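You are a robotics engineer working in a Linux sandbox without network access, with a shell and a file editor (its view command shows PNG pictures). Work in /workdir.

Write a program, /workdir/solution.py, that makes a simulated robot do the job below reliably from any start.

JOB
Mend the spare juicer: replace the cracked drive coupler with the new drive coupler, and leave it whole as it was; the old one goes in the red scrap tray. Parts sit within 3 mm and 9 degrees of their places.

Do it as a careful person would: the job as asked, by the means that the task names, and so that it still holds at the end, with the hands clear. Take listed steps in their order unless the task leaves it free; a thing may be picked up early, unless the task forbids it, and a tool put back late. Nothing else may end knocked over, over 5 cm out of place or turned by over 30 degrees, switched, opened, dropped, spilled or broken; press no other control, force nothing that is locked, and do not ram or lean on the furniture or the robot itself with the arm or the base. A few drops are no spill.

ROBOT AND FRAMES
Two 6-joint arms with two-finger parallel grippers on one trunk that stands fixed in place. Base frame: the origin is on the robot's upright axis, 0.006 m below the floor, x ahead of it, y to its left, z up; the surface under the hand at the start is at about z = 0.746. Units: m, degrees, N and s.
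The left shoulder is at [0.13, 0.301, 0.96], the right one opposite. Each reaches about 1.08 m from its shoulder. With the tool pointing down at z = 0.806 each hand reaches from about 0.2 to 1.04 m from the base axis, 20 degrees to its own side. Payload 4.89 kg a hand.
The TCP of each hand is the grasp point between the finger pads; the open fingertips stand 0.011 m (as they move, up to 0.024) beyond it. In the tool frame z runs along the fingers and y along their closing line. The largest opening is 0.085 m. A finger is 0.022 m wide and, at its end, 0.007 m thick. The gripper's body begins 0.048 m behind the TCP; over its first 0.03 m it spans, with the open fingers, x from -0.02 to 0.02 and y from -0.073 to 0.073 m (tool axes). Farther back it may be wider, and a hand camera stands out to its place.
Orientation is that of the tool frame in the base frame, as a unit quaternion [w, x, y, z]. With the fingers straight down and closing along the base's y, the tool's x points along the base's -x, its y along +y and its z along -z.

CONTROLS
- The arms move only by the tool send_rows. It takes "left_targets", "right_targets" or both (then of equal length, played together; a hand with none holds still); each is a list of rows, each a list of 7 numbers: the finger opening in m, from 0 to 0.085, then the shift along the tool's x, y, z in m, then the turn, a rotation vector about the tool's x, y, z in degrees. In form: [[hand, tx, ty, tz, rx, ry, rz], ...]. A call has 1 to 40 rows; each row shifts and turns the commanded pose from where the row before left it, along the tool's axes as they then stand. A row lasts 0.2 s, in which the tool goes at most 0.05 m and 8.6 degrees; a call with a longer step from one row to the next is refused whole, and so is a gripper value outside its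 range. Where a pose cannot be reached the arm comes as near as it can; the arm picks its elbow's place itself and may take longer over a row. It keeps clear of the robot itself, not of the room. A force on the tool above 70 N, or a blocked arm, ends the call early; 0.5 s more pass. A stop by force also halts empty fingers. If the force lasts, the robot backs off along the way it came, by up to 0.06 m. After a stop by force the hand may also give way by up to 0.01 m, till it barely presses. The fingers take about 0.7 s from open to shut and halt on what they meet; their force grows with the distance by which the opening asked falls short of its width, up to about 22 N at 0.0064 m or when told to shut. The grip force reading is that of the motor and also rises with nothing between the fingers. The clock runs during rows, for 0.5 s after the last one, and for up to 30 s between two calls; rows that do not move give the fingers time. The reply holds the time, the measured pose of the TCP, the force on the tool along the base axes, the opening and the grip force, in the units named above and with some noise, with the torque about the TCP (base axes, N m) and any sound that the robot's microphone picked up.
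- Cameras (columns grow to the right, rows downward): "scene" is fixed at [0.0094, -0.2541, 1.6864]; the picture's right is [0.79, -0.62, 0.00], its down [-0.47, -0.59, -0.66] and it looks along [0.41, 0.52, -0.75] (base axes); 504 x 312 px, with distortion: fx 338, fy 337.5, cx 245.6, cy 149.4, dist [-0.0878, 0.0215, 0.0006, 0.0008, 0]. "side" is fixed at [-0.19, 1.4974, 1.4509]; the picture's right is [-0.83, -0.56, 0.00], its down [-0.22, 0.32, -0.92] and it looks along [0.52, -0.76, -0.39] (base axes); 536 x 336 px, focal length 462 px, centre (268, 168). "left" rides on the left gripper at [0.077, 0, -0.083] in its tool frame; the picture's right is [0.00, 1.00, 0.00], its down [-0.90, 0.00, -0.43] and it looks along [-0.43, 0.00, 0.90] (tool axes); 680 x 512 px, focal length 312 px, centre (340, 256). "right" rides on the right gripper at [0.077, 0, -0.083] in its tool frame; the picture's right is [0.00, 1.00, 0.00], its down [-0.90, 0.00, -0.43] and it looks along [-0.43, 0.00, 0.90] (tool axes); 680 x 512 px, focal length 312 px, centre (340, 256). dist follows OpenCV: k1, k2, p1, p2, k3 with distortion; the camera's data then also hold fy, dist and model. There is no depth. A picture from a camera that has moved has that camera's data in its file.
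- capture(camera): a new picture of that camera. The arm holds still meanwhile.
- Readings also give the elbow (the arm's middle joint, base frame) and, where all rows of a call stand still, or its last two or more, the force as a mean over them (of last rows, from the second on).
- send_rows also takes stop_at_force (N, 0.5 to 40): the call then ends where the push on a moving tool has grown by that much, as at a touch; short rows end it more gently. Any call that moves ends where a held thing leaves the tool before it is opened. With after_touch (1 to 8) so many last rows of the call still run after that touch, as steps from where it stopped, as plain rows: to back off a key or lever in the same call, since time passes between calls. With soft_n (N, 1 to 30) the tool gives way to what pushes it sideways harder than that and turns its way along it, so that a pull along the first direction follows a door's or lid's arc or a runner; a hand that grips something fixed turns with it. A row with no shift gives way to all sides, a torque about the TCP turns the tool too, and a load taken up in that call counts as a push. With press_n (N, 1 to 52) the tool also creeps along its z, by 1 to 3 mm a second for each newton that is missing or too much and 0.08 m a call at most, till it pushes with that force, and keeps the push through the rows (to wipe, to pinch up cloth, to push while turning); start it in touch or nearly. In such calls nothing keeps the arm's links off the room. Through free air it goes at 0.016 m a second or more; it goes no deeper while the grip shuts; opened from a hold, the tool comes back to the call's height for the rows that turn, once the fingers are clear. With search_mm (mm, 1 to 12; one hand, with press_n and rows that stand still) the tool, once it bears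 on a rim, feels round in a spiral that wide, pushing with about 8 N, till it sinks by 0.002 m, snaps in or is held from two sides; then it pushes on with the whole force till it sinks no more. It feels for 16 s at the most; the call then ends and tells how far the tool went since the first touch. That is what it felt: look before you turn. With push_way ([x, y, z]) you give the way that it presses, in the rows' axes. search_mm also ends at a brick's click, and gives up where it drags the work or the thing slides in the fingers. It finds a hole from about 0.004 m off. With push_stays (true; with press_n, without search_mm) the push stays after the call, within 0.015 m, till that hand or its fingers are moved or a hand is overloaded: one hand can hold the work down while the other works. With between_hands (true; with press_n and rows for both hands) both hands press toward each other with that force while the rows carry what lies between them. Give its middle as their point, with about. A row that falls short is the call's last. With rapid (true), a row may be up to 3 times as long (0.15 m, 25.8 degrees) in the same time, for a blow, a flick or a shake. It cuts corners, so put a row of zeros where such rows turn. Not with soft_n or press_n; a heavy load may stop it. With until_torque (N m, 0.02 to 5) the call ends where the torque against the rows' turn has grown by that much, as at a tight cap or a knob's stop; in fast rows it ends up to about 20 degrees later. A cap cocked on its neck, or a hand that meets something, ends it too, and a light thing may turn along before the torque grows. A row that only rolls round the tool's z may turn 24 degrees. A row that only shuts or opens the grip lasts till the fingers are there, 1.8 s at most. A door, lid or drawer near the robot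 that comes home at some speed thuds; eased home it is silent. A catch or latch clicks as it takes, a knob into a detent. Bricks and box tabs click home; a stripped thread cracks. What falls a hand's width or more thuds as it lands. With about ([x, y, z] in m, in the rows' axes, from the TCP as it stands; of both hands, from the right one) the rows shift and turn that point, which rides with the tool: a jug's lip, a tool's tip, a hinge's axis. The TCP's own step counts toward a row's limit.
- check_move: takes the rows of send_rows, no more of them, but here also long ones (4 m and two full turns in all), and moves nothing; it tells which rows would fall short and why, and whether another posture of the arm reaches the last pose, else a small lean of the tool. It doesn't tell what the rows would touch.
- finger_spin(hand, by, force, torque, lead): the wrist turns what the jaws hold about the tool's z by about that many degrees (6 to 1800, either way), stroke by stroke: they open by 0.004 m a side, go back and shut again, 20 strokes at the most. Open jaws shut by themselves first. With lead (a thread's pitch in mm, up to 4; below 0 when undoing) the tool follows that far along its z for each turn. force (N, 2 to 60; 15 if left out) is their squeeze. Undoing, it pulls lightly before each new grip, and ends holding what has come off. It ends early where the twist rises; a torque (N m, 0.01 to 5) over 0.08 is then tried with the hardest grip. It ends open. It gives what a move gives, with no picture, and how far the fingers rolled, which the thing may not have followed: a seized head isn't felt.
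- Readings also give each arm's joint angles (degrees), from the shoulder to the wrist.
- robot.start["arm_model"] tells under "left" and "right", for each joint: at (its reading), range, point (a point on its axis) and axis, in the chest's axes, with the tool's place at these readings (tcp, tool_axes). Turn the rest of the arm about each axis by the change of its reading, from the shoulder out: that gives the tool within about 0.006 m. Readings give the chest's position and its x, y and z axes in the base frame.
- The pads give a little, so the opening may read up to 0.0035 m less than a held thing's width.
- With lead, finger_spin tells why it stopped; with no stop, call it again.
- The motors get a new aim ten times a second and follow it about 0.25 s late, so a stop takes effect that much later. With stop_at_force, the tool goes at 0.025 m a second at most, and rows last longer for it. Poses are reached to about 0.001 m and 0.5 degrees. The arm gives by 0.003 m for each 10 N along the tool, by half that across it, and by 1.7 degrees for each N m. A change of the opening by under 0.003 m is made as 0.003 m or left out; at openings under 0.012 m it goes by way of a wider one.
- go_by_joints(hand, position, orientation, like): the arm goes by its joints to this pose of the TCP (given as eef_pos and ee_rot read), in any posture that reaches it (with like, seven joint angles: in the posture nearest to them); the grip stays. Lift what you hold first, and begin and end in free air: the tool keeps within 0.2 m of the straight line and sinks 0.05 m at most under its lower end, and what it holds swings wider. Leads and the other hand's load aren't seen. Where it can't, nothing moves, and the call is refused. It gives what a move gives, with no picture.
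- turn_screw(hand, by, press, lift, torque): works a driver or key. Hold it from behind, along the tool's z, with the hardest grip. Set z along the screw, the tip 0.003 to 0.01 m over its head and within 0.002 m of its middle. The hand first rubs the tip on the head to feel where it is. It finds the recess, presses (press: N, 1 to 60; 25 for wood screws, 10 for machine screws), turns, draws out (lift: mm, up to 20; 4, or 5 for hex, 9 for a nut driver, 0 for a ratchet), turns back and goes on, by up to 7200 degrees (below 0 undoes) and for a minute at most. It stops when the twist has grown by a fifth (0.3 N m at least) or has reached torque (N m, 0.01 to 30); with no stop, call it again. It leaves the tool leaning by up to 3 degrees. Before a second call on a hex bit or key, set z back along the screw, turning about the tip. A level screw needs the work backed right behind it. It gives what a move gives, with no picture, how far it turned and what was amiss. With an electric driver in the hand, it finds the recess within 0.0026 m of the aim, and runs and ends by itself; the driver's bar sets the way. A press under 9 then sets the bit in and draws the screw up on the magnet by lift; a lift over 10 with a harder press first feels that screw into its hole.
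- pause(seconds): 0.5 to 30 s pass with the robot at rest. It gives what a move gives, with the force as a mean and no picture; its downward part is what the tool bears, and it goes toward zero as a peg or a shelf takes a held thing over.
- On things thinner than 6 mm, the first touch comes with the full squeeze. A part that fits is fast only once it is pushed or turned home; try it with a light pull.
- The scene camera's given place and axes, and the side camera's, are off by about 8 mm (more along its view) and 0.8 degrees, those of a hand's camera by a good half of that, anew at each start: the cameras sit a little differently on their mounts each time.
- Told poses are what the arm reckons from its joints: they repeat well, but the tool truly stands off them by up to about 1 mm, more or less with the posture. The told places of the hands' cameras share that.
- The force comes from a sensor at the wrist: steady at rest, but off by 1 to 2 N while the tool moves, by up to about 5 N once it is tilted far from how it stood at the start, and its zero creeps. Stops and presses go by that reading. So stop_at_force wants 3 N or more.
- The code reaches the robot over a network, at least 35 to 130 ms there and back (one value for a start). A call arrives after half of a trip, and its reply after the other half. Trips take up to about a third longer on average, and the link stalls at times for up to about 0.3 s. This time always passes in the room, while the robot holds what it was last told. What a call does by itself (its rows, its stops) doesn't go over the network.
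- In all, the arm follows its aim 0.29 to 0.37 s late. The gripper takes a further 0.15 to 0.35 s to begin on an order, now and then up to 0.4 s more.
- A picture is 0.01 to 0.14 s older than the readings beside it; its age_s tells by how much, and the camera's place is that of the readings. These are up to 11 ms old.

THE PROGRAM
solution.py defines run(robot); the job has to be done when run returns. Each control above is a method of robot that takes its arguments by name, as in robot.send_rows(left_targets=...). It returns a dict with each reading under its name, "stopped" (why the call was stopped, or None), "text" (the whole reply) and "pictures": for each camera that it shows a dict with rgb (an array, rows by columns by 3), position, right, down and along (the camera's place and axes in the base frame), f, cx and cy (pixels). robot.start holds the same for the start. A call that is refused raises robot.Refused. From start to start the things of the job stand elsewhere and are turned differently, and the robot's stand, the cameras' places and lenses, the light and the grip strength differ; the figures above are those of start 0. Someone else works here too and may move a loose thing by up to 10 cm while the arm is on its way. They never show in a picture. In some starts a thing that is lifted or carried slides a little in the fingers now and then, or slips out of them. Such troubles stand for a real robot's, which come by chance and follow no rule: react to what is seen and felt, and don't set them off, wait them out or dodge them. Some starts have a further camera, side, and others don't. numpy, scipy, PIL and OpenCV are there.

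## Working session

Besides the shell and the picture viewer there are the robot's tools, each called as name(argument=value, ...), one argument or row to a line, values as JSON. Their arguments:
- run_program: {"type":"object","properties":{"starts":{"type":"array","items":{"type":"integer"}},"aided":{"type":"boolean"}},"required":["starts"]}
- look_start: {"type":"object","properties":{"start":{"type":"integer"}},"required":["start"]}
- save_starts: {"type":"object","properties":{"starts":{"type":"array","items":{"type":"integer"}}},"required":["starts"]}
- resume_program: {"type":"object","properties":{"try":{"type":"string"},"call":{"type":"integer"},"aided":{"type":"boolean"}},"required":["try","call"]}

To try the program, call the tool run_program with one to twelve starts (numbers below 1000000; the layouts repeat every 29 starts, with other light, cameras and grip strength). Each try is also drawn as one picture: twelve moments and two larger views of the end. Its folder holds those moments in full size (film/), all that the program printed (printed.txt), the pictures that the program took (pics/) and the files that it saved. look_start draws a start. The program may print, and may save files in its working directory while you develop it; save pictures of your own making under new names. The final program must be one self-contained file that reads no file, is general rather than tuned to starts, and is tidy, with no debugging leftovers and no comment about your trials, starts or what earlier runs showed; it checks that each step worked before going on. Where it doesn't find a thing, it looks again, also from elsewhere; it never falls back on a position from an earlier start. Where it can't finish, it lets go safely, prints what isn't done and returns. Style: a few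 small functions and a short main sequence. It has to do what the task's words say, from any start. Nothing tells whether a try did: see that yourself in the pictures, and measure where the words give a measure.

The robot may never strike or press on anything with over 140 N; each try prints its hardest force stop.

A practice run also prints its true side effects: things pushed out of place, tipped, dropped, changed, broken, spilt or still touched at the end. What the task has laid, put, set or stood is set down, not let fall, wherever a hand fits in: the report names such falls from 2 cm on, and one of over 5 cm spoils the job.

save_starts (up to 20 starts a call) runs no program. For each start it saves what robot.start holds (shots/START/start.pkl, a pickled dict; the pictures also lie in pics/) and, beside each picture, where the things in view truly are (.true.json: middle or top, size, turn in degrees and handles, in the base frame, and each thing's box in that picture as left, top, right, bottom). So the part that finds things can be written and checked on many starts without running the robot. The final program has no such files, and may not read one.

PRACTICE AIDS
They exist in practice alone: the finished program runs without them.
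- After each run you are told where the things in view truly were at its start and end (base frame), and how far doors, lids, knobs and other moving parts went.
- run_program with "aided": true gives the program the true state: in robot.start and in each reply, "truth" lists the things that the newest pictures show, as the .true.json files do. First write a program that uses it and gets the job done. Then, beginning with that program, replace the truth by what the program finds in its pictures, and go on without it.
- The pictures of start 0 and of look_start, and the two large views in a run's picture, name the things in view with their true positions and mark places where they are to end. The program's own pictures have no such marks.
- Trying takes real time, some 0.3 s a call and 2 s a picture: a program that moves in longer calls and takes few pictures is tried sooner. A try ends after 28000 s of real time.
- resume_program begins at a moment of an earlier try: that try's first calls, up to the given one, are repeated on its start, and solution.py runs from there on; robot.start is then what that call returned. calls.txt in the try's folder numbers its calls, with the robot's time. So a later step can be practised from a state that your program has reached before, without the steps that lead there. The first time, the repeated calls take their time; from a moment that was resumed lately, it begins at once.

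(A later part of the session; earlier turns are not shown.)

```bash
        points = np.dstack([GRID, np.full(GRID.shape[:2], self.level + height)])
        cells = sample(image, self.project(view, points))
        cells[~self.in_view(view, points)] = np.nan
        return cells

    def coloured(self, logs, colour):
        r, g, b = np.moveaxis(logs - self.white, -1, 0)
        return {'light': b + g > 1.3, 'blue': b - r > 0.3, 'warm': (r - b > 0.3) & (g - b > 0.1),
                'red': (r - g > 0.15) & (g - b < r - g)}[colour]

    def chart(self, views):
        """Tell the bare table by its being smooth and of the colour that surrounds the juicer."""
        ring = abs(norm(GRID - self.poses['base'][:2, 3], axis=2) - 0.13) < 0.03
        logs = np.array([self.flat(view, view.log) for view in views])
        hues = logs - logs.mean(3, keepdims=True)
        self.white = np.nanmedian(hues[:, ring], axis=(0, 1))
        plain = np.zeros_like(ring)
        for view, hue in zip(views, hues):
            slope = np.hypot(cv2.Sobel(view.log, -1, 1, 0), cv2.Sobel(view.log, -1, 0, 1)).max(2) / 8
            like = (norm(hue - self.white, axis=2) < 0.13) & (self.flat(view, cv2.dilate(slope, None)) < 0.06)
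            like = ndimage.binary_opening(like, iterations=2)
            plain |= ndimage.binary_propagation(depth_in(like) > 0.06, mask=like)
        labels = ndimage.label(plain)[0]
        self.bare = labels == np.bincount(labels[ring & plain], minlength=1).argmax()
        hull = cv2.convexHull(cv2.findNonZero(np.uint8(self.bare)))
        self.top = cv2.fillConvexPoly(np.uint8(self.bare), hull, 1) > 0
        light = self.coloured(logs, 'light').any(0) & ~self.bare & (depth_in(~self.top) < 0.15)
        solid = depth_in(~light) < 0.03
        self.tall = (depth_in(depth_in(solid & ~self.bare) < 0.05) < 0.06) & ~self.bare
        self.tall &= norm(GRID - self.poses['base'][:2, 3], axis=2) > 0.17

    def find_tray(self, view):
        """The tray is a red rectangle on the table."""
        red = self.coloured(self.flat(view, view.log, 0.02), 'red') & self.top
        red = ndimage.binary_opening(ndimage.binary_fill_holes(red), iterations=2)
        for outline in cv2.findContours(np.uint8(red), cv2.RETR_EXTERNAL, cv2.CHAIN_APPROX_NONE)[0]:
            middle, sides, _ = cv2.minAreaRect(outline)
            middle = GRID[0, 0] + np.flip(middle) * CELL
            if (0.075 < min(sides) * CELL and max(sides) * CELL < 0.2 and norm(middle - self.middle('bowl')[:2]) > 0.11
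                    and cv2.contourArea(outline) > 0.8 * np.prod(sides)):
                self.tray = middle
                return True
        return False

    def obstacles(self, but=None):
        """Upright cylinders (x, y, radius, top) round all that stands on the table."""
        found = [(0, 0, 9, self.level)] + [(*cell, 0.01, self.level + 0.31) for cell in GRID[::4, ::4][self.tall[::4, ::4]]]
        if self.tray is not None:
            found.append((*self.tray, 0.095, self.level + 0.035))
        for name, pose in self.poses.items():
            if name != but:
                found.append((*self.middle(name)[:2], SHAPES[name].radius * self.scale, self.span(name, pose)[1]))
        return np.array(found)

    def likely(self, views, names, postures, colour, height):
        """Poses in which the parts may be, the likeliest first, wherever the table shows their colour."""
        cells = np.array([self.flat(view, view.log, height) for view in views])
        votes = self.coloured(cells, colour).sum(0) > np.isfinite(cells[..., 0]).sum(0) / 2
        votes = ndimage.binary_erosion(votes) & self.top & (depth_in(self.tall) < 0.05)
        for name in set(self.poses) - set(names):
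            votes &= norm(GRID - self.middle(name)[:2], axis=2) > SHAPES[name].radius
        tiles = np.unique(np.round(GRID[votes] / 0.06), axis=0) * 0.06
        return self.rank(views, names, [shift(*tile) @ posture for tile in tiles for posture in postures], offsets(0.036, 0.004))


E
cat > src/f_arm.py <<'E'
# ---------------------------------------------------------------- moving

OPEN = 0.085
FLIP = np.diag([1.0, -1, -1, 1])


class Arm:
    """One arm. In its hand's frame z points from the TCP to the wrist, and x to the camera."""

    def __init__(self, robot, side):
        self.robot, self.side, self.reply, self.grip = robot, side, robot.start, OPEN
        self.shoulder = np.add(robot.start['chest position'], robot.start['arm_model'][side]['point'][0])

    def read(self, name):
        return np.array(self.reply[f'{self.side}_{name}'])

    def hand(self):
        pose = shift(*self.read('eef_pos'))
        pose[:3, :3] = Rotation.from_quat(np.roll(self.read('ee_rot'), -1)).as_matrix()
        return pose @ FLIP

    def facing(self, point):
        """The upright hand at this point, its camera toward the shoulder."""
        return shift(*point) @ turn(z=heading(self.shoulder[:2] - point[:2]))

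    def limbs(self, hand):
        """Balls (x, y, z, radius) round the arm with its hand there, and by how much that overtaxes it."""
        outward, wrist = np.sign(self.shoulder[1]), hand[:3, 3] + 0.242 * hand[:3, 2]
        aside = np.degrees(np.arcsin(min(1, 0.134 / norm((wrist - self.shoulder)[:2]))))
        left = turn(z=heading(wrist - self.shoulder) + outward * aside)[:3, 1]
        back = unit(np.cross(hand[:3, 2], left))
        reach = wrist + 0.1 * back + outward * 0.134 * left - self.shoulder
        forearm = unit(np.sqrt(max(0, 0.667 - reach @ reach)) * np.cross(unit(reach), left) - reach)
        balls = [(*wrist, 0.06), (*(wrist + 0.1 * back), 0.06)]
        balls += [(*(self.shoulder + reach + way * forearm), 0.06) for way in (0, 0.08, 0.16)]
        half, tip = self.grip / 2, fingertip(self.grip)
        for x, y, z, r in [(0, half + 0.003, 0.012 - tip, 0.012), (0, half + 0.014, 0.022, 0.018), (0, 0.048, 0.062, 0.026),
                           (0, 0, 0.115, 0.045), (0, 0, 0.175, 0.045), (0.08, 0, 0.093, 0.025)]:
            balls += [(*apply(hand, np.array([x, side, z])), r) for side in {y, -y}]
        strain = max(0, norm(reach) - 0.805) + max(0, 0.25 - norm(reach)) + max(0, -0.95 - back @ hand[:3, 0])
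        return np.array(balls), strain

    def between(self, start, goal, step):
        """Poses from start to goal, in a swing round the shoulder that keeps the wrist within its range."""
        ends = []
        for pose in (start, goal):
            bearing = heading(pose[:3, 3] - self.shoulder) + 180
            ends.append(np.r_[split(turn(z=-bearing) @ shift(*-self.shoulder) @ pose), bearing])
        change = ends[1] - ends[0]
        length = np.hypot(norm(change[:3]), min(ends[0][0], ends[1][0]) * np.radians(change[6]))
        count = int(max(length / step, (norm(change[3:5]) + abs(change[5] + change[6]) + 0.5 * abs(change[6])) / 7.5)) + 1
        return [shift(*self.shoulder) @ turn(z=way[6]) @ join(way) for way in np.linspace(*ends, count + 1)[1:]]

    def send(self, steps, **options):
        """Play rows; tell why they were stopped, if they were."""
        rows = [[float(value) for value in (self.grip, *step)] for step in steps]
        for first in range(0, len(rows), 40):
            self.reply = self.robot.send_rows(**{f'{self.side}_targets': rows[first:first + 40]}, **options)
            if self.reply['stopped']:
                break
        return self.reply['stopped']

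    def follow(self, goals, step, **options):
        path = [self.hand()]
        for goal in goals:
            path += self.between(path[-1], goal, step)
        moves = [inv(a @ FLIP) @ b @ FLIP for a, b in zip(path, path[1:] + [path[-1]])] + [np.eye(4)]
        return self.send([[*m[:3, 3], *Rotation.from_matrix(m[:3, :3]).as_rotvec(degrees=True)] for m in moves], **options)

    def move(self, *goals, step=0.04):
        """Go through free air and make sure of arriving."""
        for path, tolerance in ((goals, 0.002), (goals[-1:], 0.008)):
            if self.follow(path, step):
                raise Missed(self.reply['stopped'])
            if norm((self.hand() - goals[-1])[:3, 3]) < tolerance:
                return
        raise Missed(f'the {self.side} arm fell short')

    def feel(self, goal, force=4):
        """Go slowly toward goal, up to the first touch."""
        return self.follow([goal], 0.004, stop_at_force=force)

    def fingers(self, opening):
        self.grip = opening
        self.send(np.zeros((1, 6)))


E
cat > src/g_job.py <<'E'
# ---------------------------------------------------------------- handling the parts

TRIES = 7
SURE = 0.36
OVERVIEWS = [(0.42, 0.4, 0), (0.42, 0.0, 0), (0.66, 0.0, 10), (0.75, 0.4, 10)]
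NUDGES = [shift()] + [turn(z=a) @ shift(r) @ turn(z=-a) for r in (0.0012, 0.0024) for a in (0, 180, 60, 240, 120, 300)]
TWISTS = [turn(z=a) for a in (0, 8, -8, 16, -16, 24, -24, 32, -32, 41, -41)]


def lack(balls, obstacles):
    """How much higher the balls would have to be to clear the obstacles."""
    over = norm(balls[:, None, :2] - obstacles[:, :2], axis=2) < balls[:, 3:] + obstacles[:, 2] + 0.01
    return (obstacles[:, 3] - balls[:, 2:3] + balls[:, 3:])[over].max()


class Mender:
    """The left hand looks and carries; the right one steadies the juicer."""

    def __init__(self, robot):
        self.robot, self.left, self.right = robot, Arm(robot, 'left'), Arm(robot, 'right')
        self.table, self.stack = Table(), ['base', 'old'] + LOOSE
        self.held, self.in_hand = None, None

    # ------------------------------------------------------------ getting about

    def trouble(self, arm, hands, target=None):
        """For each pose of the hand, how far it is out of reach or in the way of things other than the target."""
        obstacles = self.table.obstacles(but=self.held)
        if target is not None:
            obstacles = obstacles[norm(obstacles[:, :2] - target[:2], axis=1) > np.minimum(obstacles[:, 2], 0.06)]
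        return np.array([3 * strain + max(0, lack(balls, obstacles)) for balls, strain in map(arm.limbs, hands)])

    def best(self, options, target=None):
        """Of (pose, cost) pairs for the left hand, the cheapest pose that is free of trouble."""
        hands, costs = zip(*options)
        return hands[np.argmin(costs + 300 * self.trouble(self.left, hands, target))]

    def travel(self, arm, goal):
        """Go to goal over the top of whatever stands on the way."""
        path = [arm.hand()] + arm.between(arm.hand(), goal, 0.035)
        obstacles, needs = self.table.obstacles(but=self.held), []
        for pose in path:
            balls = arm.limbs(pose)[0]
            if self.held and arm is self.left:
                load, radius = pose @ self.in_hand, SHAPES[self.held].radius * self.table.scale
                balls = np.vstack([balls, [*load[:2, 3], self.table.span(self.held, load)[0] + radius, radius]])
            needs.append(pose[2, 3] + lack(balls, obstacles) + 0.02)
        heights = ndimage.grey_dilation(needs, structure=[-0.06, -0.04, -0.02, 0, 0, 0, -0.02, -0.04, -0.06], mode='nearest')
        arm.move(*[shift(z=max(0, height - pose[2, 3])) @ pose for pose, height in zip(path, heights)], goal)

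    # ------------------------------------------------------------ looking

    def picture(self):
        picture = self.robot.capture(camera='left')['pictures']['left']
        return View(picture, self.left.hand(), self.left.read('opening'))

    def look(self, point, height, angle=None, lean=0):
        """A picture from about this height over a point, with the camera on the side that angle gives."""
        self.left.grip = 0 if self.held else OPEN
        over = self.left.facing(point)
        side = 0 if angle is None else angle - yaw(over)
        self.travel(self.left, self.best(
            (over @ turn(y=lean + more) @ turn(z=side + off) @ shift(z=height + back), more / 30 + abs(off) / 60 + back * 10)
            for more, off, back in product(range(0, 50, 8), (0, 45, -45, 90, -90, 180), (0, 0.04, 0.1))))
        return self.picture()

    def overviews(self):
        for x, y, lean in OVERVIEWS:
            self.travel(self.left, shift(x, y, 1.21) @ turn(z=180) @ turn(y=lean))
            yield self.picture()

    def around(self, point):
        """Pictures of the table round a point, then of all of it."""
        point = np.r_[point[:2], self.table.level]
        for height, angle in ((0.26, 0), (0.3, 100), (0.3, -100)):
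            yield self.look(point, height, yaw(self.left.facing(point)) + angle)
        yield from self.overviews()

    def survey(self):
        """Find the juicer, the tray, the new coupler and the free parts of the table."""
        self.stand_by()
        far, tried = list(self.overviews()), []
        height = PARTS['strainer'].seat * self.table.scale
        for guess in self.table.likely(far, ['strainer'], [shift(z=self.table.level + height)], 'light', height):
            if len(tried) < 3 and all(norm((guess - other)[:2, 3]) > 0.08 for other in tried):
                tried.append(guess)
        for guess in tried:
            self.table = Table()
            self.table.poses['strainer'] = guess
            top = guess[:3, 3] + (0, 0, 0.095)
            near = [self.look(top, 0.06, yaw(self.left.facing(top)) + angle, lean) for angle, lean in ((90, 0), (0, 30), (-90, 0))]
            if self.table.calibrate(near, far) > 0.25:
                break
        else:
            raise Failed('the juicer was not found')
        self.table.chart(far + near)
        any(map(self.table.find_tray, far))
        self.search(['new'], chain(far, self.around(top)))

    def recognise(self, view, names):
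        """Fit the parts to a picture, near where they are thought to be; tell whether they are there."""
        table, first = self.table, names[0]
        angles = range(0, 90, 10) if first in COUPLERS and tilt(table.poses[first]) < 45 else (0,)
        table.snap([view], names, offsets(0.02, 0.002), angles)
        if first == 'base':
            return table.fit([view], names, [0.005, 0.005, 0, 0, 0, 2]) > 0.25
        score = table.fit([view], names, [0.005, 0.005, 0.002, 3, 3, 5])
        if first == 'bowl':
            table.snap([view], names, NO_OFFSET, range(0, 360, 3))
            score = table.fit([view], names, [0.005, 0.005, 0.002, 3, 3, 5])
        elif tilt(table.poses[first]) < 45:
            table.poses[first] @= turn(z=90 * round((yaw(table.poses['base']) - yaw(table.poses[first])) / 90))
        return score > SURE

    def inspect(self, names):
        """Look at the parts from close by; give the picture if they are there."""
        for _ in range(3):
            pose = self.table.poses[names[-1]]
            top = np.r_[self.table.middle(names[-1])[:2], max(self.table.span(name, self.table.poses[name])[1] for name in names)]
            view = self.look(top, 0.045, yaw(pose))
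            if not self.recognise(view, names):
                return None
            if norm(self.table.middle(names[-1])[:2] - top[:2]) < 0.015:
                return view
        return None

    def search(self, names, views):
        """Find parts that have been moved or have fallen, standing or lying."""
        table, first = self.table, names[0]
        postures = [turn(z=yaw(table.poses['base']) + angle) for angle in ((0, 30, 60) if first in COUPLERS else (0,))]
        if first in ('cone', *COUPLERS):
            postures += [turn(z=angle) @ turn(y=102 if first in COUPLERS else 95) @ shift(z=-0.025) for angle in range(0, 360, 20)]
        postures = [table.rest(first, posture, table.level) for posture in postures]
        height = 0.02 if len(names) == 1 else PARTS[names[-1]].seat
        for view in views:
            found = []
            for guess in table.likely([view], names, postures, PARTS[names[-1]].colour, height)[:8]:
                table.place(names, guess)
                found.append((table.fit([view], names, [0.005, 0.005, 0.001, 2, 2, 10]), table.poses[first]))
            score, pose = max(found, key=lambda pair: pair[0], default=(0, None))
            if score > 0.3:
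                table.place(names, pose)
                if self.inspect(names):
                    return
            if len(names) == 1:
                table.poses.pop(first, None)
        raise Failed(f'the {LABELS[first]} was not found')

    def locate(self, name):
        """Bring up to date where a part is and whether it sits on the juicer."""
        if name in self.stack and not self.inspect(self.stack):
            self.search(self.stack, self.around(self.table.middle('base')))
        self.stack = [other for other in self.stack if other != name]
        last = self.table.middle(name)
        if not self.inspect([name]):
            self.search([name], self.around(last))
        if PARTS[name].guide in self.stack or name == 'cone':
            x, y, z, _, _, angle = split(inv(self.table.poses['base']) @ self.table.poses[name])
            if (np.hypot(x, y) < 0.006 and abs(z - PARTS[name].seat * self.table.scale) < 0.003
                    and tilt(self.table.poses[name]) < 3.5 and (name != 'bowl' or abs(angle) < 8)):
                self.stack.append(name)

    def check_hold(self):
        """See how the held part sits in the fingers."""
        if self.left.read('opening') < 0.4 * PARTS[self.held].width:
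            raise Missed('it slipped out of the fingers')
        view, names = self.picture(), [self.held]
        self.table.place(names, view.hand @ self.in_hand)
        self.table.snap([view], names, offsets(0.003, 0.001, np.arange(-0.008, 0.005, 0.001)))
        if self.table.fit([view], names, [0.002, 0.002, 0.003, 2, 2, 4]) > 0.3:
            self.in_hand = inv(view.hand) @ self.table.poses[self.held]

    # ------------------------------------------------------------ taking and putting down

    def grasps(self, name):
        """Ways to take a part where it is, as (pose of the hand, cost)."""
        pose, part, scale = self.table.poses[name], PARTS[name], self.table.scale
        radius, height = np.multiply(part.pinch, scale)
        sides = range(-180, 180, 30) if radius else (0, 90, -90, 180)
        for side, way, lean in product(sides, {radius, -radius}, (0,) if radius else range(-60, 61, 10)):
            grasp = turn(z=side) @ shift(0, way, height) @ turn(y=lean) @ shift(z=fingertip(part.width * scale) - 0.011)
            if name != 'bowl' or grasp[0, 3] < 0.7 * radius:
                far = norm((pose @ grasp)[:2, 3] - self.left.shoulder[:2])
                yield pose @ grasp, abs(side) / 200 + abs(lean) / 10 + tilt(pose @ grasp) ** 2 / 900 + far

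    def pick(self, name):
        table, part, pose = self.table, PARTS[name], self.table.poses[name]
        self.left.grip = part.gap
        on_juicer = norm((pose - table.poses['base'])[:2, 3]) < 0.06
        stuck = name in COUPLERS and on_juicer and tilt(pose) < 10
        if stuck:
            hand = self.steady(name)
        else:
            hands, costs = zip(*self.grasps(name))
            seated = [shift(z=0.07) @ table.poses['base'] @ shift(z=part.seat) @ inv(pose) @ hand for hand in hands]
            costs += np.minimum(0.9, 100 * self.trouble(self.left, seated, table.middle('base')))
            hand = self.best(zip(hands, costs), table.middle(name))
            self.travel(self.left, hand @ shift(z=0.05))
        self.left.feel(hand, 6)
        if norm((self.left.hand() - hand)[:3, 3]) > 0.006:
            raise Missed('the fingers met something')
        self.left.fingers(0)
        if not 0.4 * part.width < self.left.read('opening') < part.width * table.scale + 0.01:
            raise Missed('the fingers did not get it')
        self.held, self.in_hand = name, inv(self.left.hand()) @ pose
        self.stack = [other for other in self.stack if other != name]
        rise = self.stack_top() - table.span(name, pose)[0] + 0.02 if on_juicer else 0.04
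        self.left.move(shift(z=rise) @ self.left.hand(), step=0.008)
        self.check_hold()
        if stuck:
            self.stand_by()

    def steady(self, name):
        """Bring the left hand over a coupler and hold the juicer down by its collar with the right one."""
        table = self.table
        self.right.grip = 0.052 * table.scale
        collar = self.right.facing(apply(table.poses['base'], np.array([0, 0, 0.1012 * table.scale])))
        options = []
        for swing, lean in product(range(-45, 46, 15), (50, 58)):
            hold = collar @ turn(z=swing) @ shift(0.002, 0, 0.009) @ turn(y=lean) @ shift(z=fingertip(self.right.grip))
            for hand, cost in self.grasps(name):
                if tilt(hand) < 8:
                    a, b = self.left.limbs(hand)[0], self.right.limbs(hold)[0]
                    crowding = np.maximum(0, 0.025 + a[:, 3:] + b[:, 3] - norm(a[:, None, :3] - b[:, :3], axis=2)).sum()
                    trouble = self.trouble(self.left, [hand], collar[:, 3]) + self.trouble(self.right, [hold], collar[:, 3])
                    options.append((300 * trouble[0] + 30 * crowding + abs(swing) / 200, hand, hold))
        _, hand, hold = min(options, key=lambda option: option[0])
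        self.travel(self.left, hand @ shift(z=0.1))
        self.travel(self.right, shift(z=0.015) @ hold @ shift(z=0.07))
        self.right.move(shift(z=0.012) @ hold, step=0.015)
        if not self.right.feel(shift(z=-0.012) @ hold):
            raise Missed('the right hand did not find the juicer')
        self.right.follow([shift(z=-0.006) @ self.right.hand()], 0.002)
        self.left.move(hand @ shift(z=0.04))
        return hand

    def stand_by(self):
        """Take the right hand out of the left one's way."""
        if tilt(self.right.hand()) > 30:
            self.right.move(shift(z=0.012) @ self.right.hand(), shift(z=0.012) @ self.right.hand() @ shift(z=0.09), step=0.015)
        self.travel(self.right, self.right.facing(self.right.shoulder + (0.3, -0.2, 0.24)))

    def stack_top(self):
        return max(self.table.span(name, self.table.poses[name])[1] for name in self.stack)

    def release(self):
        self.table.poses[self.held] = self.left.hand() @ self.in_hand
        self.left.fingers(PARTS[self.held].gap)
        self.held = None
        self.left.move(self.left.hand() @ shift(z=0.05), step=0.012)

    def set_down(self, spots, floor):
        """Stand the held part on the best of these (spot, cost) pairs."""
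        table, name, options = self.table, self.held, []
        for (spot, cost), off, lean in product(spots, range(-180, 180, 45), (0, 10, 20) if name in COUPLERS else (0,)):
            over = self.left.facing(spot)
            pose = table.rest(name, over @ turn(y=lean) @ turn(z=yaw(table.poses['base']) + off - yaw(over)), floor)
            options.append((pose @ inv(self.in_hand), cost + abs(off) / 45 + lean / 5))
        hands, costs = zip(*options)
        costs += 300 * np.array([self.left.limbs(shift(z=0.08) @ hand)[1] for hand in hands])
        hand = self.best(zip(hands, costs), table.tray if floor > table.level else None)
        self.travel(self.left, shift(z=0.07) @ hand)
        self.check_hold()
        self.left.feel(shift(z=-0.012) @ hand)
        pose = self.left.hand() @ self.in_hand
        if abs(table.span(name, pose)[0] - floor) > 0.008:
            table.bare &= norm(GRID - pose[:2, 3], axis=2) > 0.04
            raise Missed('it did not come down on a free spot')
        self.release()
        table.poses[name] = shift(*pose[:2, 3], floor) @ turn(z=yaw(pose))

    def park(self):
        """Stand the held part on a free spot near the juicer."""
        table, radius = self.table, SHAPES[self.held].radius * self.table.scale
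        room = depth_in(table.bare) - radius
        for x, y, r, _ in table.obstacles(but=self.held)[1:]:
            room = np.minimum(room, norm(GRID - (x, y), axis=2) - r - radius)
        reach = norm(GRID - self.left.shoulder[:2], axis=2)
        cost = (norm(GRID - table.middle('base')[:2], axis=2) + 5 * np.maximum(0, 0.06 - room) + 500 * np.maximum(0, 0.02 - room)
                + 20 * np.maximum(0, abs(reach - 0.57) - 0.2) + 20 * np.maximum(0, 0.32 - GRID[..., 0]))[::6, ::6].ravel()
        self.set_down([(GRID[::6, ::6].reshape(-1, 2)[i], cost[i]) for i in np.argsort(cost)[:80]], table.level)

    def scrap(self):
        """Stand the held coupler in the tray."""
        table = self.table
        if not any(map(table.find_tray, self.overviews() if table.tray is None else self.around(table.tray))):
            raise Failed('the scrap tray was not found')
        self.set_down([(table.tray, 0)], table.level + 0.004)

    def seat(self):
        """Lower the held part on to the juicer, feeling for the way in."""
        table, name = self.table, self.held
        guide = table.poses[PARTS[name].guide]
        goal = shift(*guide[:2, 3], table.level + PARTS[name].seat * table.scale) @ turn(z=yaw(guide if name == 'cone' else table.poses['base']))
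        above = self.stack_top() - goal[2, 3] + 0.008
        self.travel(self.left, shift(z=above) @ goal @ inv(self.in_hand))
        for nudge in (TWISTS if name == 'cone' else []) + NUDGES:
            self.check_hold()
            hand = goal @ nudge @ inv(self.in_hand)
            self.left.move(shift(z=above - 0.002) @ hand)
            self.left.feel(shift(z=-0.006) @ hand)
            short = (self.left.hand() - hand)[2, 3]
            if short < (0.006 if name == 'new' else 0.003):
                self.release()
                if name == 'new':
                    self.press_home()
                return
            above = short + 0.007
            self.left.move(shift(z=above) @ hand, step=0.008)
        self.left.move(shift(z=self.stack_top() - goal[2, 3] + 0.01) @ hand, step=0.008)
        self.park()
        self.locate(self.stack[-1])

    def press_home(self):
        """Push the new coupler down with the shut fingertips."""
        top = self.table.span('new', self.table.poses['new'])[1]
        hand = shift(*self.table.middle('new')[:2], top + fingertip(0)) @ turn(z=yaw(self.left.hand()))
        self.left.fingers(0)
        self.left.move(shift(z=0.006) @ hand)
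        self.left.feel(shift(z=-0.025) @ hand, 38)
        self.left.move(shift(z=0.025) @ hand, step=0.012)

    def recover(self):
        """After a step that failed: let go of nothing that is held, and get both hands into free air."""
        self.left.send(np.zeros((8, 6)))
        if self.held and self.left.read('opening') < 0.4 * PARTS[self.held].width:
            pose = self.left.hand() @ self.in_hand
            on_juicer = norm((pose - self.table.poses['base'])[:2, 3]) < 0.05
            floor = self.table.level + on_juicer * PARTS[self.held].seat * self.table.scale
            self.table.poses[self.held], self.held = shift(*pose[:2, 3], floor) @ turn(z=yaw(pose)), None
        if not self.held and self.left.grip == 0:
            self.left.fingers(min(OPEN, self.left.read('opening') + 0.02))
        self.left.follow([shift(z=0.06) @ self.left.hand()], 0.012)
        self.stand_by()

    def bring(self, name, put, done):
        """Take a part and put it somewhere, until a look at it shows that this is done."""
        for _ in range(TRIES):
            try:
                if not self.held:
                    self.locate(name)
                    if done(name):
                        return
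                    self.pick(name)
                if tilt(self.in_hand) > 8 and name != 'old':
                    self.park()
                else:
                    put()
            except Missed as trouble:
                print(f'{LABELS[name]}: {trouble}; trying again')
                self.recover()
        raise Failed(f'the {LABELS[name]} could not be put in its place')

    def parked(self, name):
        pose = self.table.poses[name]
        return tilt(pose) < 5 and pose[2, 3] < self.table.level + 0.01 and norm((pose - self.table.poses['base'])[:2, 3]) > 0.13

    def scrapped(self, name):
        return self.table.tray is not None and norm(self.table.middle(name)[:2] - self.table.tray) < 0.035

    def seated(self, name):
        return name in self.stack


def run(robot):
    mender = Mender(robot)
    try:
        mender.survey()
        for name in reversed(LOOSE):
            mender.bring(name, mender.park, mender.parked)
        mender.bring('old', mender.scrap, mender.scrapped)
        mender.inspect(['base'])
        for name in ['new'] + LOOSE:
            mender.bring(name, mender.seat, mender.seated)
        print('The juicer is mended.')
    except (Failed, Missed, robot.Refused) as trouble:
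        print(f'Not done: {trouble}')
E
python3 - <<'E'
s=open('src/a_geo.py').read().replace("import product","import chain, product"); open('src/a_geo.py','w').write(s)
s=open('src/b_shape.py').read()
s=s.replace("""        self.radius, self.height = self.profile.max(0)
        self.height = max([self.height, *self.blocks[:, 2, 1]])
""","""        self.hull = np.vstack([self.profile, self.blocks[:, ::2, 1]])
        self.radius, self.height = self.hull.max(0)
""")
open('src/b_shape.py','w').write(s)
s=open('src/c_parts.py').read().replace("COUPLERS = ['old', 'new']\n","COUPLERS = ['old', 'new']\nLABELS = {'base': 'juicer', 'old': 'cracked coupler', 'new': 'new coupler', **{name: name for name in LOOSE}}\n"); open('src/c_parts.py','w').write(s)
E
cat > src/z_debug.py <<'E'


# ---- debug harness (practice builds only)
import pickle, time, traceback
np.set_printoptions(precision=1, suppress=True, linewidth=220)
_OUT = open('out.txt', 'w'); _LOG = []; _TT = {}; _M = []
_N = dict(cover='juicer cover', cone='reamer cone', strainer='pulp strainer', bowl='juicer bowl', old='cracked drive coupler', new='new drive coupler', base='spare juicer')
def _say(*a): print('%3.0f c%d' % (max(_M[0].left.reply['time'], _M[0].right.reply['time']), _M[1]), *a, file=_OUT, flush=True)
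def _v(p): return split(p) * [1e3, 1e3, 1e3, 1, 1, 1]
def _err(k):
    tb = _M[0].table
    if _N[k] not in _TT or k not in tb.poses: return ''
    t = _TT[_N[k]]; h = dict(cover=.0712, cone=.0543, strainer=.0333, bowl=.0543, old=.0635, new=.0635, base=.1142)[k]
    c = apply(tb.poses[k], np.array([.0145 if k == 'bowl' else 0, 0, h / 2]) * tb.scale)
    return 'ERR %s %s yaw %.1f tilt %.1f/%d' % (k, 1e3 * (c - t['centre']), wrap(yaw(tb.poses[k]) - t['yaw'] + 90, 360 if k in ('bowl', 'base') else 90), tilt(tb.poses[k]), t['tilt'])
def _wrap(cls, name, after=None, before=None):
    f = getattr(cls, name)
    def g(self, *a, **k):
        if before: before(self, a, k)
        r = f(self, *a, **k)
        if after: after(self, a, k, r)
        return r
    setattr(cls, name, g)
for _n in ('locate', 'pick', 'park', 'scrap', 'seat', 'search', 'recover', 'steady', 'press_home'):
    _wrap(Mender, _n, before=lambda s, a, k, n=_n: _say('>', n, a[:1] or s.held))
_wrap(Mender, '__init__', lambda s, a, k, r: _M.extend([s, 0]))
_wrap(Scene, 'fit', lambda s, a, k, r: _say('   fit p%d' % (len(_LOG) - 1), '+'.join(a[1]), '%.2f' % r, _v(s.poses[a[1][0]]), _err(a[1][0])))
_wrap(Scene, 'calibrate', lambda s, a, k, r: _say('calib %.3f' % s.scale, _v(s.mount)))
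_wrap(Mender, 'check_hold', lambda s, a, k, r: _say('   hold', _v(s.in_hand)))
_wrap(Table, 'find_tray', lambda s, a, k, r: _say('   tray', r, s.tray if s.tray is None else s.tray * 1e3, _TT.get('red scrap tray', {}).get('centre')))
_wrap(Arm, 'feel', lambda s, a, k, r: _say('   felt', s.side, 1e3 * (s.hand() - a[0])[:3, 3]))
_wrap(Arm, 'send', lambda s, a, k, r: _say('     ', s.side[0], len(a[0]), _v(s.hand()), 'F', s.read('force'), 'o %.1f' % (1e3 * s.read('opening')), s.read('grip_force'), (r or '')[:80],
      [l for l in s.reply['text'].split('\n') if not l.startswith(('left', 'right', 'time', 'chest', 'stopped'))] or ''))
class _Spy:
    def __init__(s, robot): s.r, s.start, s.Refused = robot, robot.start, robot.Refused
    def send_rows(s, **k): _M[1] += 1; return s.r.send_rows(**k)
    def capture(s, **k):
        _M[1] += 1; r = s.r.capture(**k); _TT.update({t['name']: t for t in r.get('truth') or []}); m = _M[0]
        p = dict(r['pictures']['left']); p.pop('rgb')
        _LOG.append(dict(pic=p, hand=m.left.hand(), opening=m.left.read('opening'), truth=dict(_TT), poses=dict(m.table.poses), scale=m.table.scale, mount=m.table.mount, held=m.held, in_hand=m.in_hand, stack=list(m.stack)))
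        return r
_run = run
def run(robot):
    try: _run(_Spy(robot))
    except Exception: print(traceback.format_exc()[-600:])
    finally:
        _say('cpu', time.process_time()); pickle.dump((_LOG, vars(_M[0].table)), open('log.pkl', 'wb'))
E
cat > build.py <<'E'
import glob,sys,dims,textwrap
def fmt(rows): return '['+', '.join('('+',\0'.join('%g'%round(float(v),1) for v in r)+')' for r in rows)+']'
def shape(v,head,ind,tail):
    out=textwrap.fill(head+'Shape('+fmt(v[0])+(',' if v[1] else ')'+tail),118,subsequent_indent=' '*(len(head)+7))
    if v[1]: out+='\n'+textwrap.fill(' '*(len(head)+6)+fmt(v[1])+')'+tail,118,subsequent_indent=' '*(len(head)+7))
    return out.replace('\0',' ')
def source(debug):
    sp=dims.specs(dims.D)
    sh=shape(sp['old'],'COUPLER = ',0,'')+"\nSHAPES = {\n    'old': COUPLER,\n    'new': COUPLER,\n"+'\n'.join(shape(v,"    '%s': "%k,4,',') for k,v in sp.items() if k not in('old','new'))+'\n}'
    return ''.join(open(f).read() for f in sorted(glob.glob('/workdir/src/*.py')) if debug or 'z_' not in f).replace('@SHAPES@',sh)
if __name__=='__main__':
    s=source('clean' not in sys.argv)+''.join(open(f).read() for f in sys.argv[1:] if f.endswith('.py')); compile(s,'solution.py','exec'); open('/workdir/solution.py','w').write(s); print(s.count('\n'),'lines')
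E
python3 build.py; df -h /workdir | tail -1; du -sh runs
```

```text
946 lines
/dev/vda        252G  2.6G   79G   4% /
1.1G	runs
```

run_program(
  starts=[0,21],
  aided=true,
)

```text
start 0: the program ran to its end; ended at 310 s after 119 calls; force stops 0; side effects: sj bowl is still touched; picture: runs/010_start0/film.png
truly, at the start (base frame, m): spare juicer middle [0.472, 0.342, 0.804], turned -49.0 degrees; new drive coupler middle [0.322, 0.452, 0.778], turned 20.0 degrees; juicer bowl middle [0.461, 0.332, 0.867], turned -49.0 degrees; pulp strainer middle [0.472, 0.342, 0.895], turned -49.0 degrees; reamer cone middle [0.472, 0.342, 0.911], turned -49.0 degrees; juicer cover middle [0.472, 0.342, 0.933], turned -49.0 degrees; scrap tray top [0.404, -0.042, 0.751], turned -79.0 degrees; red scrap tray middle [0.404, -0.042, 0.762], turned -79.0 degrees; spare juicer leaflet middle [0.684, 0.702, 0.89], turned -90.0 degrees
truly, at the end (base frame, m): spare juicer middle [0.472, 0.342, 0.804], turned -49.0 degrees; new drive coupler middle [0.322, 0.452, 0.778], turned 20.0 degrees; juicer bowl middle [0.473, 0.738, 0.847], turned -48.0 degrees; pulp strainer middle [0.402, 0.627, 0.763], turned -46.0 degrees; reamer cone middle [0.37, 0.181, 0.774], turned -49.0 degrees; juicer cover middle [0.67, 0.239, 0.782], turned -49.0 degrees; cracked drive coupler middle [0.472, 0.342, 0.872], turned -49.0 degrees; scrap tray top [0.404, -0.042, 0.751], turned -79.0 degrees; spare juicer leaflet middle [0.684, 0.702, 0.89], turned -90.0 degrees
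bowl: it did not come down on a free spot; trying again
bowl: it did not come down on a free spot; trying again
bowl: it did not come down on a free spot; trying again
bowl: it did not come down on a free spot; trying again
bowl: it did not come down on a free spot; trying again
bowl: it did not come down on a free spot; trying again
bowl: it did not come down on a free spot; trying again
Not done: the bowl could not be put in its place

start 21: the program ran to its end; ended at 177 s after 71 calls; force stops 0; side effects: none; picture: runs/010_start21/film.png
truly, at the start (base frame, m): spare juicer middle [0.615, 0.228, 0.796], turned -80.0 degrees; new drive coupler middle [0.453, 0.16, 0.77], turned 73.0 degrees; juicer bowl middle [0.6, 0.225, 0.863], turned -80.0 degrees; pulp strainer middle [0.615, 0.228, 0.892], turned -80.0 degrees; reamer cone middle [0.615, 0.228, 0.909], turned -80.0 degrees; juicer cover middle [0.615, 0.228, 0.932], turned -80.0 degrees; scrap tray top [0.379, -0.234, 0.741], turned -99.0 degrees; red scrap tray middle [0.379, -0.234, 0.752], turned -99.0 degrees
truly, at the end (base frame, m): spare juicer middle [0.615, 0.228, 0.796], turned -80.0 degrees; new drive coupler middle [0.453, 0.16, 0.77], turned 73.0 degrees; juicer bowl middle [0.6, 0.225, 0.863], turned -80.0 degrees; pulp strainer middle [0.615, 0.228, 0.892], turned -80.0 degrees; reamer cone middle [0.615, 0.228, 0.909], turned -80.0 degrees; juicer cover middle [0.693, 0.368, 0.774], turned -79.0 degrees; scrap tray top [0.379, -0.234, 0.741], turned -99.0 degrees; spare juicer leaflet middle [0.909, 0.398, 0.873], turned -91.0 degrees
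cover: it did not come down on a free spot; trying again
Not done: the cover was not found
```

```bash
cd /workdir && grep -v "^.\{5,9\}      [lr] " runs/010_start0/out.txt | cut -c1-170 | head -75; echo; sed -n '8,60p' runs/010_start21/out.txt | grep -v "fit p.* new" | cut -c1-190
```

```text
 40 c15    fit p6 strainer 0.71 [478.9 339.9 870.3  -0.    0.    0. ] ERR strainer [ 6.9 -2.1 -7.4] yaw -41.0 tilt 0.0/0
 40 c15    fit p6 strainer 0.59 [472.1 334.6 870.9  -0.    0.    0. ] ERR strainer [ 0.1 -7.4 -6.8] yaw -41.0 tilt 0.0/0
 40 c15    fit p6 strainer 0.65 [464.7 344.5 870.1  -0.    0.    0. ] ERR strainer [-7.3  2.5 -7.6] yaw -41.0 tilt 0.0/0
 40 c15    fit p6 base+old+bowl+strainer+cone+cover 0.65 [ 471.6  341.9  747.4   -0.     0.  -138.8] ERR base [-0.4 -0.1  0.6] yaw 0.2 tilt 0.0/0
 40 c15 calib 1.002 [ 7.1  2.2  1.8 -0.2  0.  -0.2]
 40 c15    tray True [403.7 -43.7] None
 40 c15 > search (['new'],)
 40 c15    fit p6 new 0.71 [321.5 452.8 746.   -0.8  -0.4 -71.5] ERR new [-0.7  1.3 -0.2] yaw -1.5 tilt 0.9/0
 40 c15    fit p6 new 0.71 [321.5 452.8 746.   -0.8  -0.4 -71.5] ERR new [-0.7  1.3 -0.2] yaw -1.5 tilt 0.9/0
 40 c15    fit p6 new 0.68 [ 321.3  452.8  746.    -0.7   -0.5 -157.2] ERR new [-1.   1.2 -0.3] yaw 2.8 tilt 0.9/0
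 40 c15    fit p6 new 0.68 [ 321.3  452.8  746.    -0.7   -0.5 -157.2] ERR new [-1.   1.2 -0.3] yaw 2.8 tilt 0.9/0
 40 c15    fit p6 new 0.43 [321.5 453.  745.9   1.6  -1.9 -98.3] ERR new [-1.6  0.1 -0.3] yaw -28.3 tilt 2.5/0
 40 c15    fit p6 new 0.43 [321.5 453.  745.9   1.6  -1.9 -98.3] ERR new [-1.6  0.1 -0.3] yaw -28.3 tilt 2.5/0
 40 c15    fit p6 new 0.21 [330.3 472.6 766.4  98.1  17.1 -79.9] ERR new [ 13.7 -10.3 -16.9] yaw -9.9 tilt 99.6/0
 40 c15    fit p6 new 0.21 [330.3 472.6 766.4  98.1  17.1 -79.9] ERR new [ 13.7 -10.3 -16.9] yaw -9.9 tilt 99.6/0
 60 c17    fit p7 new 0.79 [321.5 453.  745.9   0.4  -0.1 -70.4] ERR new [-0.5  0.8 -0.3] yaw -0.4 tilt 0.4/0
 60 c17 > locate ('cover',)
 64 c19    fit p8 base+old+bowl+strainer+cone+cover 0.61 [ 471.9  342.1  747.4   -0.     0.  -138.8] ERR base [-0.1  0.1  0.6] yaw 0.2 tilt 0.0/0
 66 c21    fit p9 cover 0.52 [ 470.6  341.1  900.    -0.2    0.6 -138.9] ERR cover [-1.  -0.8  2.6] yaw 0.1 tilt 0.7/0
 66 c21 > pick ('cover',)
 73 c23    felt left [-0.5  0.1 -0.3]
 78 c26    fit p10 cover 0.44 [ 472.1  342.2  959.     0.2   -0.3 -138.9] ERR cover [-0.1  0.1  1.7] yaw 0.1 tilt 0.4/0
 78 c26    hold [ -2.7  -0.  -78.5   0.1   1.2   0.3]
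 78 c26 > park cover
 83 c28    fit p11 cover 0.60 [ 669.7  241.3  815.7   -0.6    1.2 -138.7] ERR cover [0.5 0.6 1.4] yaw 0.3 tilt 1.3/0
 83 c28    hold [ -1.9   0.1 -78.7   0.1  -0.3   0.3]
 88 c29    felt left [ 0.1 -0.6 13.5]
 92 c31 > locate ('cover',)
 95 c33    fit p12 cover 0.71 [ 670.8  239.6  747.6   -0.1   -0.  -138.7] ERR cover [0.8 0.7 1.3] yaw 0.3 tilt 0.1/0
 95 c33 > locate ('cone',)
 98 c35    fit p13 base+old+bowl+strainer+cone 0.70 [ 472.1  342.2  747.4   -0.     0.  -138.8] ERR base [0.1 0.2 0.6] yaw 0.2 tilt 0.0/0
100 c37    fit p14 cone 0.52 [ 471.8  342.3  884.8   -0.2   -0.3 -138.8] ERR cone [-0.3  0.4  1. ] yaw 0.2 tilt 0.4/0
100 c37 > pick ('cone',)
107 c39    felt left [-0.1  0.1 -0.1]
111 c42    fit p15 cone 0.48 [ 470.9  342.1  933.    -0.7    1.1 -138.8] ERR cone [0.4 0.4 1.2] yaw 0.2 tilt 1.3/1
111 c42    hold [  0.7  -0.3 -25.3  -0.5  -1.5  -0.3]
111 c42 > park cone
116 c44    fit p16 cone 0.42 [ 368.2  180.6  816.2    0.2    0.8 -139. ] ERR cone [0.6 0.5 1.4] yaw -0.0 tilt 0.8/1
116 c44    hold [  0.4  -0.5 -25.4  -1.3  -1.5  -0.3]
121 c45    felt left [-0.3  1.7 13.6]
125 c47 > locate ('cone',)
127 c49    fit p17 cone 0.65 [ 370.1  181.4  748.2    0.1   -0.6 -139. ] ERR cone [-0.2  0.4  1.3] yaw -0.0 tilt 0.6/0
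127 c49 > locate ('strainer',)
130 c51    fit p18 base+old+bowl+strainer 0.70 [ 471.9  342.1  747.4   -0.     0.  -138.8] ERR base [-0.1  0.1  0.6] yaw 0.2 tilt 0.0/0
133 c53    fit p19 strainer 0.81 [ 471.8  342.2  879.5   -0.1   -0.1 -138.8] ERR strainer [-0.2  0.2  1.2] yaw 0.2 tilt 0.1/0
133 c53 > pick ('strainer',)
140 c55    felt left [ 0.  -0.2  0.7]
144 c58    fit p20 strainer 0.63 [ 470.8  342.1  922.6    0.3    0.1 -141.1] ERR strainer [-1.1  0.   1.2] yaw -3.1 tilt 0.3/0
144 c58    hold [ -0.1  58.1 -43.8  -0.3   0.6  -2.3]
144 c58 > park strainer
150 c60    fit p21 strainer 0.70 [ 401.7  630.7  816.4   -0.1    0.2 -137.6] ERR strainer [-0.3  0.7  1. ] yaw -1.6 tilt 0.3/0
150 c60    hold [ -0.4  58.6 -44.4  -0.2   0.3  -0.9]
154 c61    felt left [ 1.5 -0.1 14.1]
158 c63 > locate ('strainer',)
161 c65    fit p22 strainer 0.82 [ 402.6  629.7  747.6   -0.1   -0.1 -137.5] ERR strainer [0.5 0.8 1.3] yaw -1.5 tilt 0.1/0
161 c65 > locate ('bowl',)
165 c67    fit p23 base+old+bowl 0.48 [ 472.3  341.5  747.4   -0.     0.  -140.1] ERR base [ 0.3 -0.5  0.6] yaw -1.1 tilt 0.0/0
168 c69    fit p24 bowl 0.72 [ 472.3  341.2  841.1   -0.1   -0.  -140.2] ERR bowl [ 0.1 -0.   1.3] yaw -0.2 tilt 0.1/0
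168 c69    fit p24 bowl 0.72 [ 472.3  341.2  841.1   -0.1    0.  -140.2] ERR bowl [ 0.1 -0.   1.4] yaw -0.2 tilt 0.1/0
168 c69 > pick ('bowl',)
175 c71    felt left [ 0.5  0.2 -0.2]
180 c74    fit p25 bowl 0.65 [ 473.8  342.   907.     0.9    0.3 -139.3] ERR bowl [0.9 0.1 0.1] yaw -0.3 tilt 0.9/1
180 c74    hold [ -1.1  63.6 -51.9  -1.    0.1   1. ]
180 c74 > park bowl
186 c76    fit p26 bowl 0.63 [ 639.9   29.8  805.4   -0.1   -0.  -140.1] ERR bowl [0.7 0.5 0.6] yaw -0.1 tilt 0.1/0
186 c76    hold [ -0.9  63.3 -51.9  -1.    0.2   0.9]
190 c77    felt left [-0.6 -0.3 24. ]
190 c77 > recover bowl
197 c80 > park bowl
201 c82    fit p27 bowl 0.63 [ 790.7   89.4  804.2   -0.    -0.3 -140.2] ERR bowl [1.5 0.1 0.4] yaw -0.2 tilt 0.3/0
201 c82    hold [ -1.2  63.7 -52.   -1.    0.2   0.9]
205 c83    felt left [ 0.2 -1.  24.4]
205 c83 > recover bowl
212 c86 > park bowl
217 c88    fit p28 bowl 0.61 [ 609.8 -120.   805.7   -0.1    0.1 -140.2] ERR bowl [ 1.7 -0.3 -0.1] yaw -0.2 tilt 0.2/1

 39 c14       l 20 [ 615.9  223.7 1038.3   -0.1    0.1   70.9] F [-0.2 -0.2  0.4] o 85.1 0.1  
 39 c15    fit p6 strainer 0.63 [620.2 224.5 872.9  -0.    0.    0. ] ERR strainer [ 5.2 -3.5 -1.8] yaw -10.0 tilt 0.0/0
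 39 c15    fit p6 strainer 0.57 [613.2 222.8 872.7  -0.    0.    0. ] ERR strainer [-1.8 -5.2 -2. ] yaw -10.0 tilt 0.0/0
 39 c15    fit p6 strainer 0.62 [610.9 231.3 873.3  -0.    0.    0. ] ERR strainer [-4.1  3.3 -1.4] yaw -10.0 tilt 0.0/0
 39 c15    fit p6 base+old+bowl+strainer+cone+cover 0.61 [ 615.5  227.9  735.9   -0.     0.  -168.1] ERR base [ 0.5 -0.1 -0.2] yaw 1.9 tilt 0.0/0
 39 c15 calib 1.049 [ 6.5  1.2 -2.3 -0.3 -0.3  0.2]
 39 c15    tray False None None
 39 c15    tray True [ 380.1 -231.9] None
 39 c15 > search (['new'],)
 57 c16       l 31 [ 452.3  163.8  854.1    0.1   -0.1 -108.1] F [ 0.7 -0.1  0.2] o 85.1 0.0  
 57 c17 > locate ('cover',)
 61 c18       l 14 [ 615.1  228.2 1010.8   -0.2   -0.  -167.8] F [-0.3 -0.2 -0.4] o 85.1 0.1  
 61 c19    fit p8 base+old+bowl+strainer+cone+cover 0.52 [ 615.7  227.7  735.9   -0.     0.  -168.1] ERR base [ 0.7 -0.3 -0.2] yaw 1.9 tilt 0.0/0
 63 c20       l 5 [ 615.1  228.2 1010.8   -0.2   -0.  -168.3] F [-0.5  0.5 -0.7] o 85.1 0.0  
 63 c21    fit p9 cover 0.44 [ 613.9  227.7  895.8    0.2    0.2 -168.1] ERR cover [-1.  -0.5  1.2] yaw 1.9 tilt 0.3/0
 63 c21 > pick ('cover',)
 66 c22       l 5 [ 614.8  226.7 1026.     0.5    0.3 -168.3] F [ 0.1  0.4 -1.1] o 50.4 0.0  
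 69 c23       l 15 [ 614.3  227.2  975.     0.4   -0.1 -167.9] F [ 0.8 -0.5  0.9] o 50.4 0.1  
 69 c23    felt left [ 0.2 -0.1 -0.5]
 71 c24       l 1 [ 614.4  227.2  975.1    0.5   -0.1 -167.9] F [ 0.6 -0.6  1.3] o 25.2 37.9  
 74 c25       l 10 [ 614.3  227.7 1036.6    0.4   -0.1 -167.9] F [ 0.6  0.2 -1.7] o 25.2 37.4  
 74 c26    fit p10 cover 0.37 [ 616.9  227.9  955.4    0.1   -1.4 -168.1] ERR cover [ 1.  -0.2 -0.3] yaw 1.9 tilt 1.4/0
 74 c26    hold [ -2.4   0.8 -81.2   0.5   1.2  -0.2]
 74 c26 > park cover
 79 c27       l 14 [ 639.8    0.3  897.3    0.1    1.5 -168.1] F [ 0.1  0.1 -0.5] o 25.2 36.8  
 79 c28    fit p11 cover 0.46 [ 641.1    0.4  816.9    0.2   -1.  -168.2] ERR cover [1.4 0.3 0.3] yaw 1.8 tilt 1.1/2
 79 c28    hold [ -3.3   0.7 -80.3   0.4   2.5  -0.2]
 84 c29       l 23 [ 639.5    0.5  818.4    0.3    1.1 -168.1] F [ 0.2 -0.7 -0.1] o 25.2 38.1 stopped in row 22 (left hand): the force on the tool changed by as much as was a 
 84 c29    felt left [0.1 0.6 3.1]
 84 c29 > recover cover
 86 c30       l 8 [ 639.6    0.4  818.6    0.4    1.  -168.1] F [ 0.4 -1.1  0.2] o 25.2 37.7  
 89 c31       l 8 [ 639.6    0.5  878.9    0.4    1.  -168.1] F [ 0.3  0.4 -1. ] o 25.2 37.6  
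 90 c32       r 5 [ 360.6 -619.5 1200.3    0.2    0.2  146.3] F [-1.4  0.5  0.2] o 85.1 0.0  
 90 c32 > park cover
 97 c33       l 22 [ 668.9  450.6  895.7   -0.2    2.6 -167.7] F [ 0.3  0.3 -0.7] o 25.2 37.3  
 97 c34    fit p12 cover 0.43 [ 668.6  450.6  814.8    0.1    0.1 -167.9] ERR cover [0.7 0.6 0.2] yaw 1.1 tilt 0.1/3
 97 c34    hold [ -3.4   0.5 -80.8   0.3   2.5  -0.1]
102 c35       l 23 [ 670.1  449.7  819.7   -0.2    2.6 -167.7] F [ 0.1  0.4 -1.4] o 25.2 38.1 stopped in row 22 (left hand): the force on the tool changed by as much as was a 
102 c35    felt left [-0.1 -0.5  5.3]
104 c36       l 1 [ 670.   449.7  819.7   -0.2    2.6 -167.7] F [ 0.3  0.2 -0.1] o 49.7 0.0  
106 c37       l 7 [ 671.7  449.5  869.7   -0.2    2.6 -167.7] F [ 0.1 -0.2 -0.3] o 49.7 0.1  
106 c37 > locate ('cover',)
108 c38       l 5 [ 670.5  449.7  863.6    0.1    0.2 -167.7] F [-0.3 -0.3  0. ] o 85.1 0.0  
108 c39    fit p13 cover 0.25 [ 670.1  450.3  743.6    0.9   -3.  -163.7] ERR cover [-2.9 -0.3  6.9] yaw 6.3 tilt 3.2/0
```

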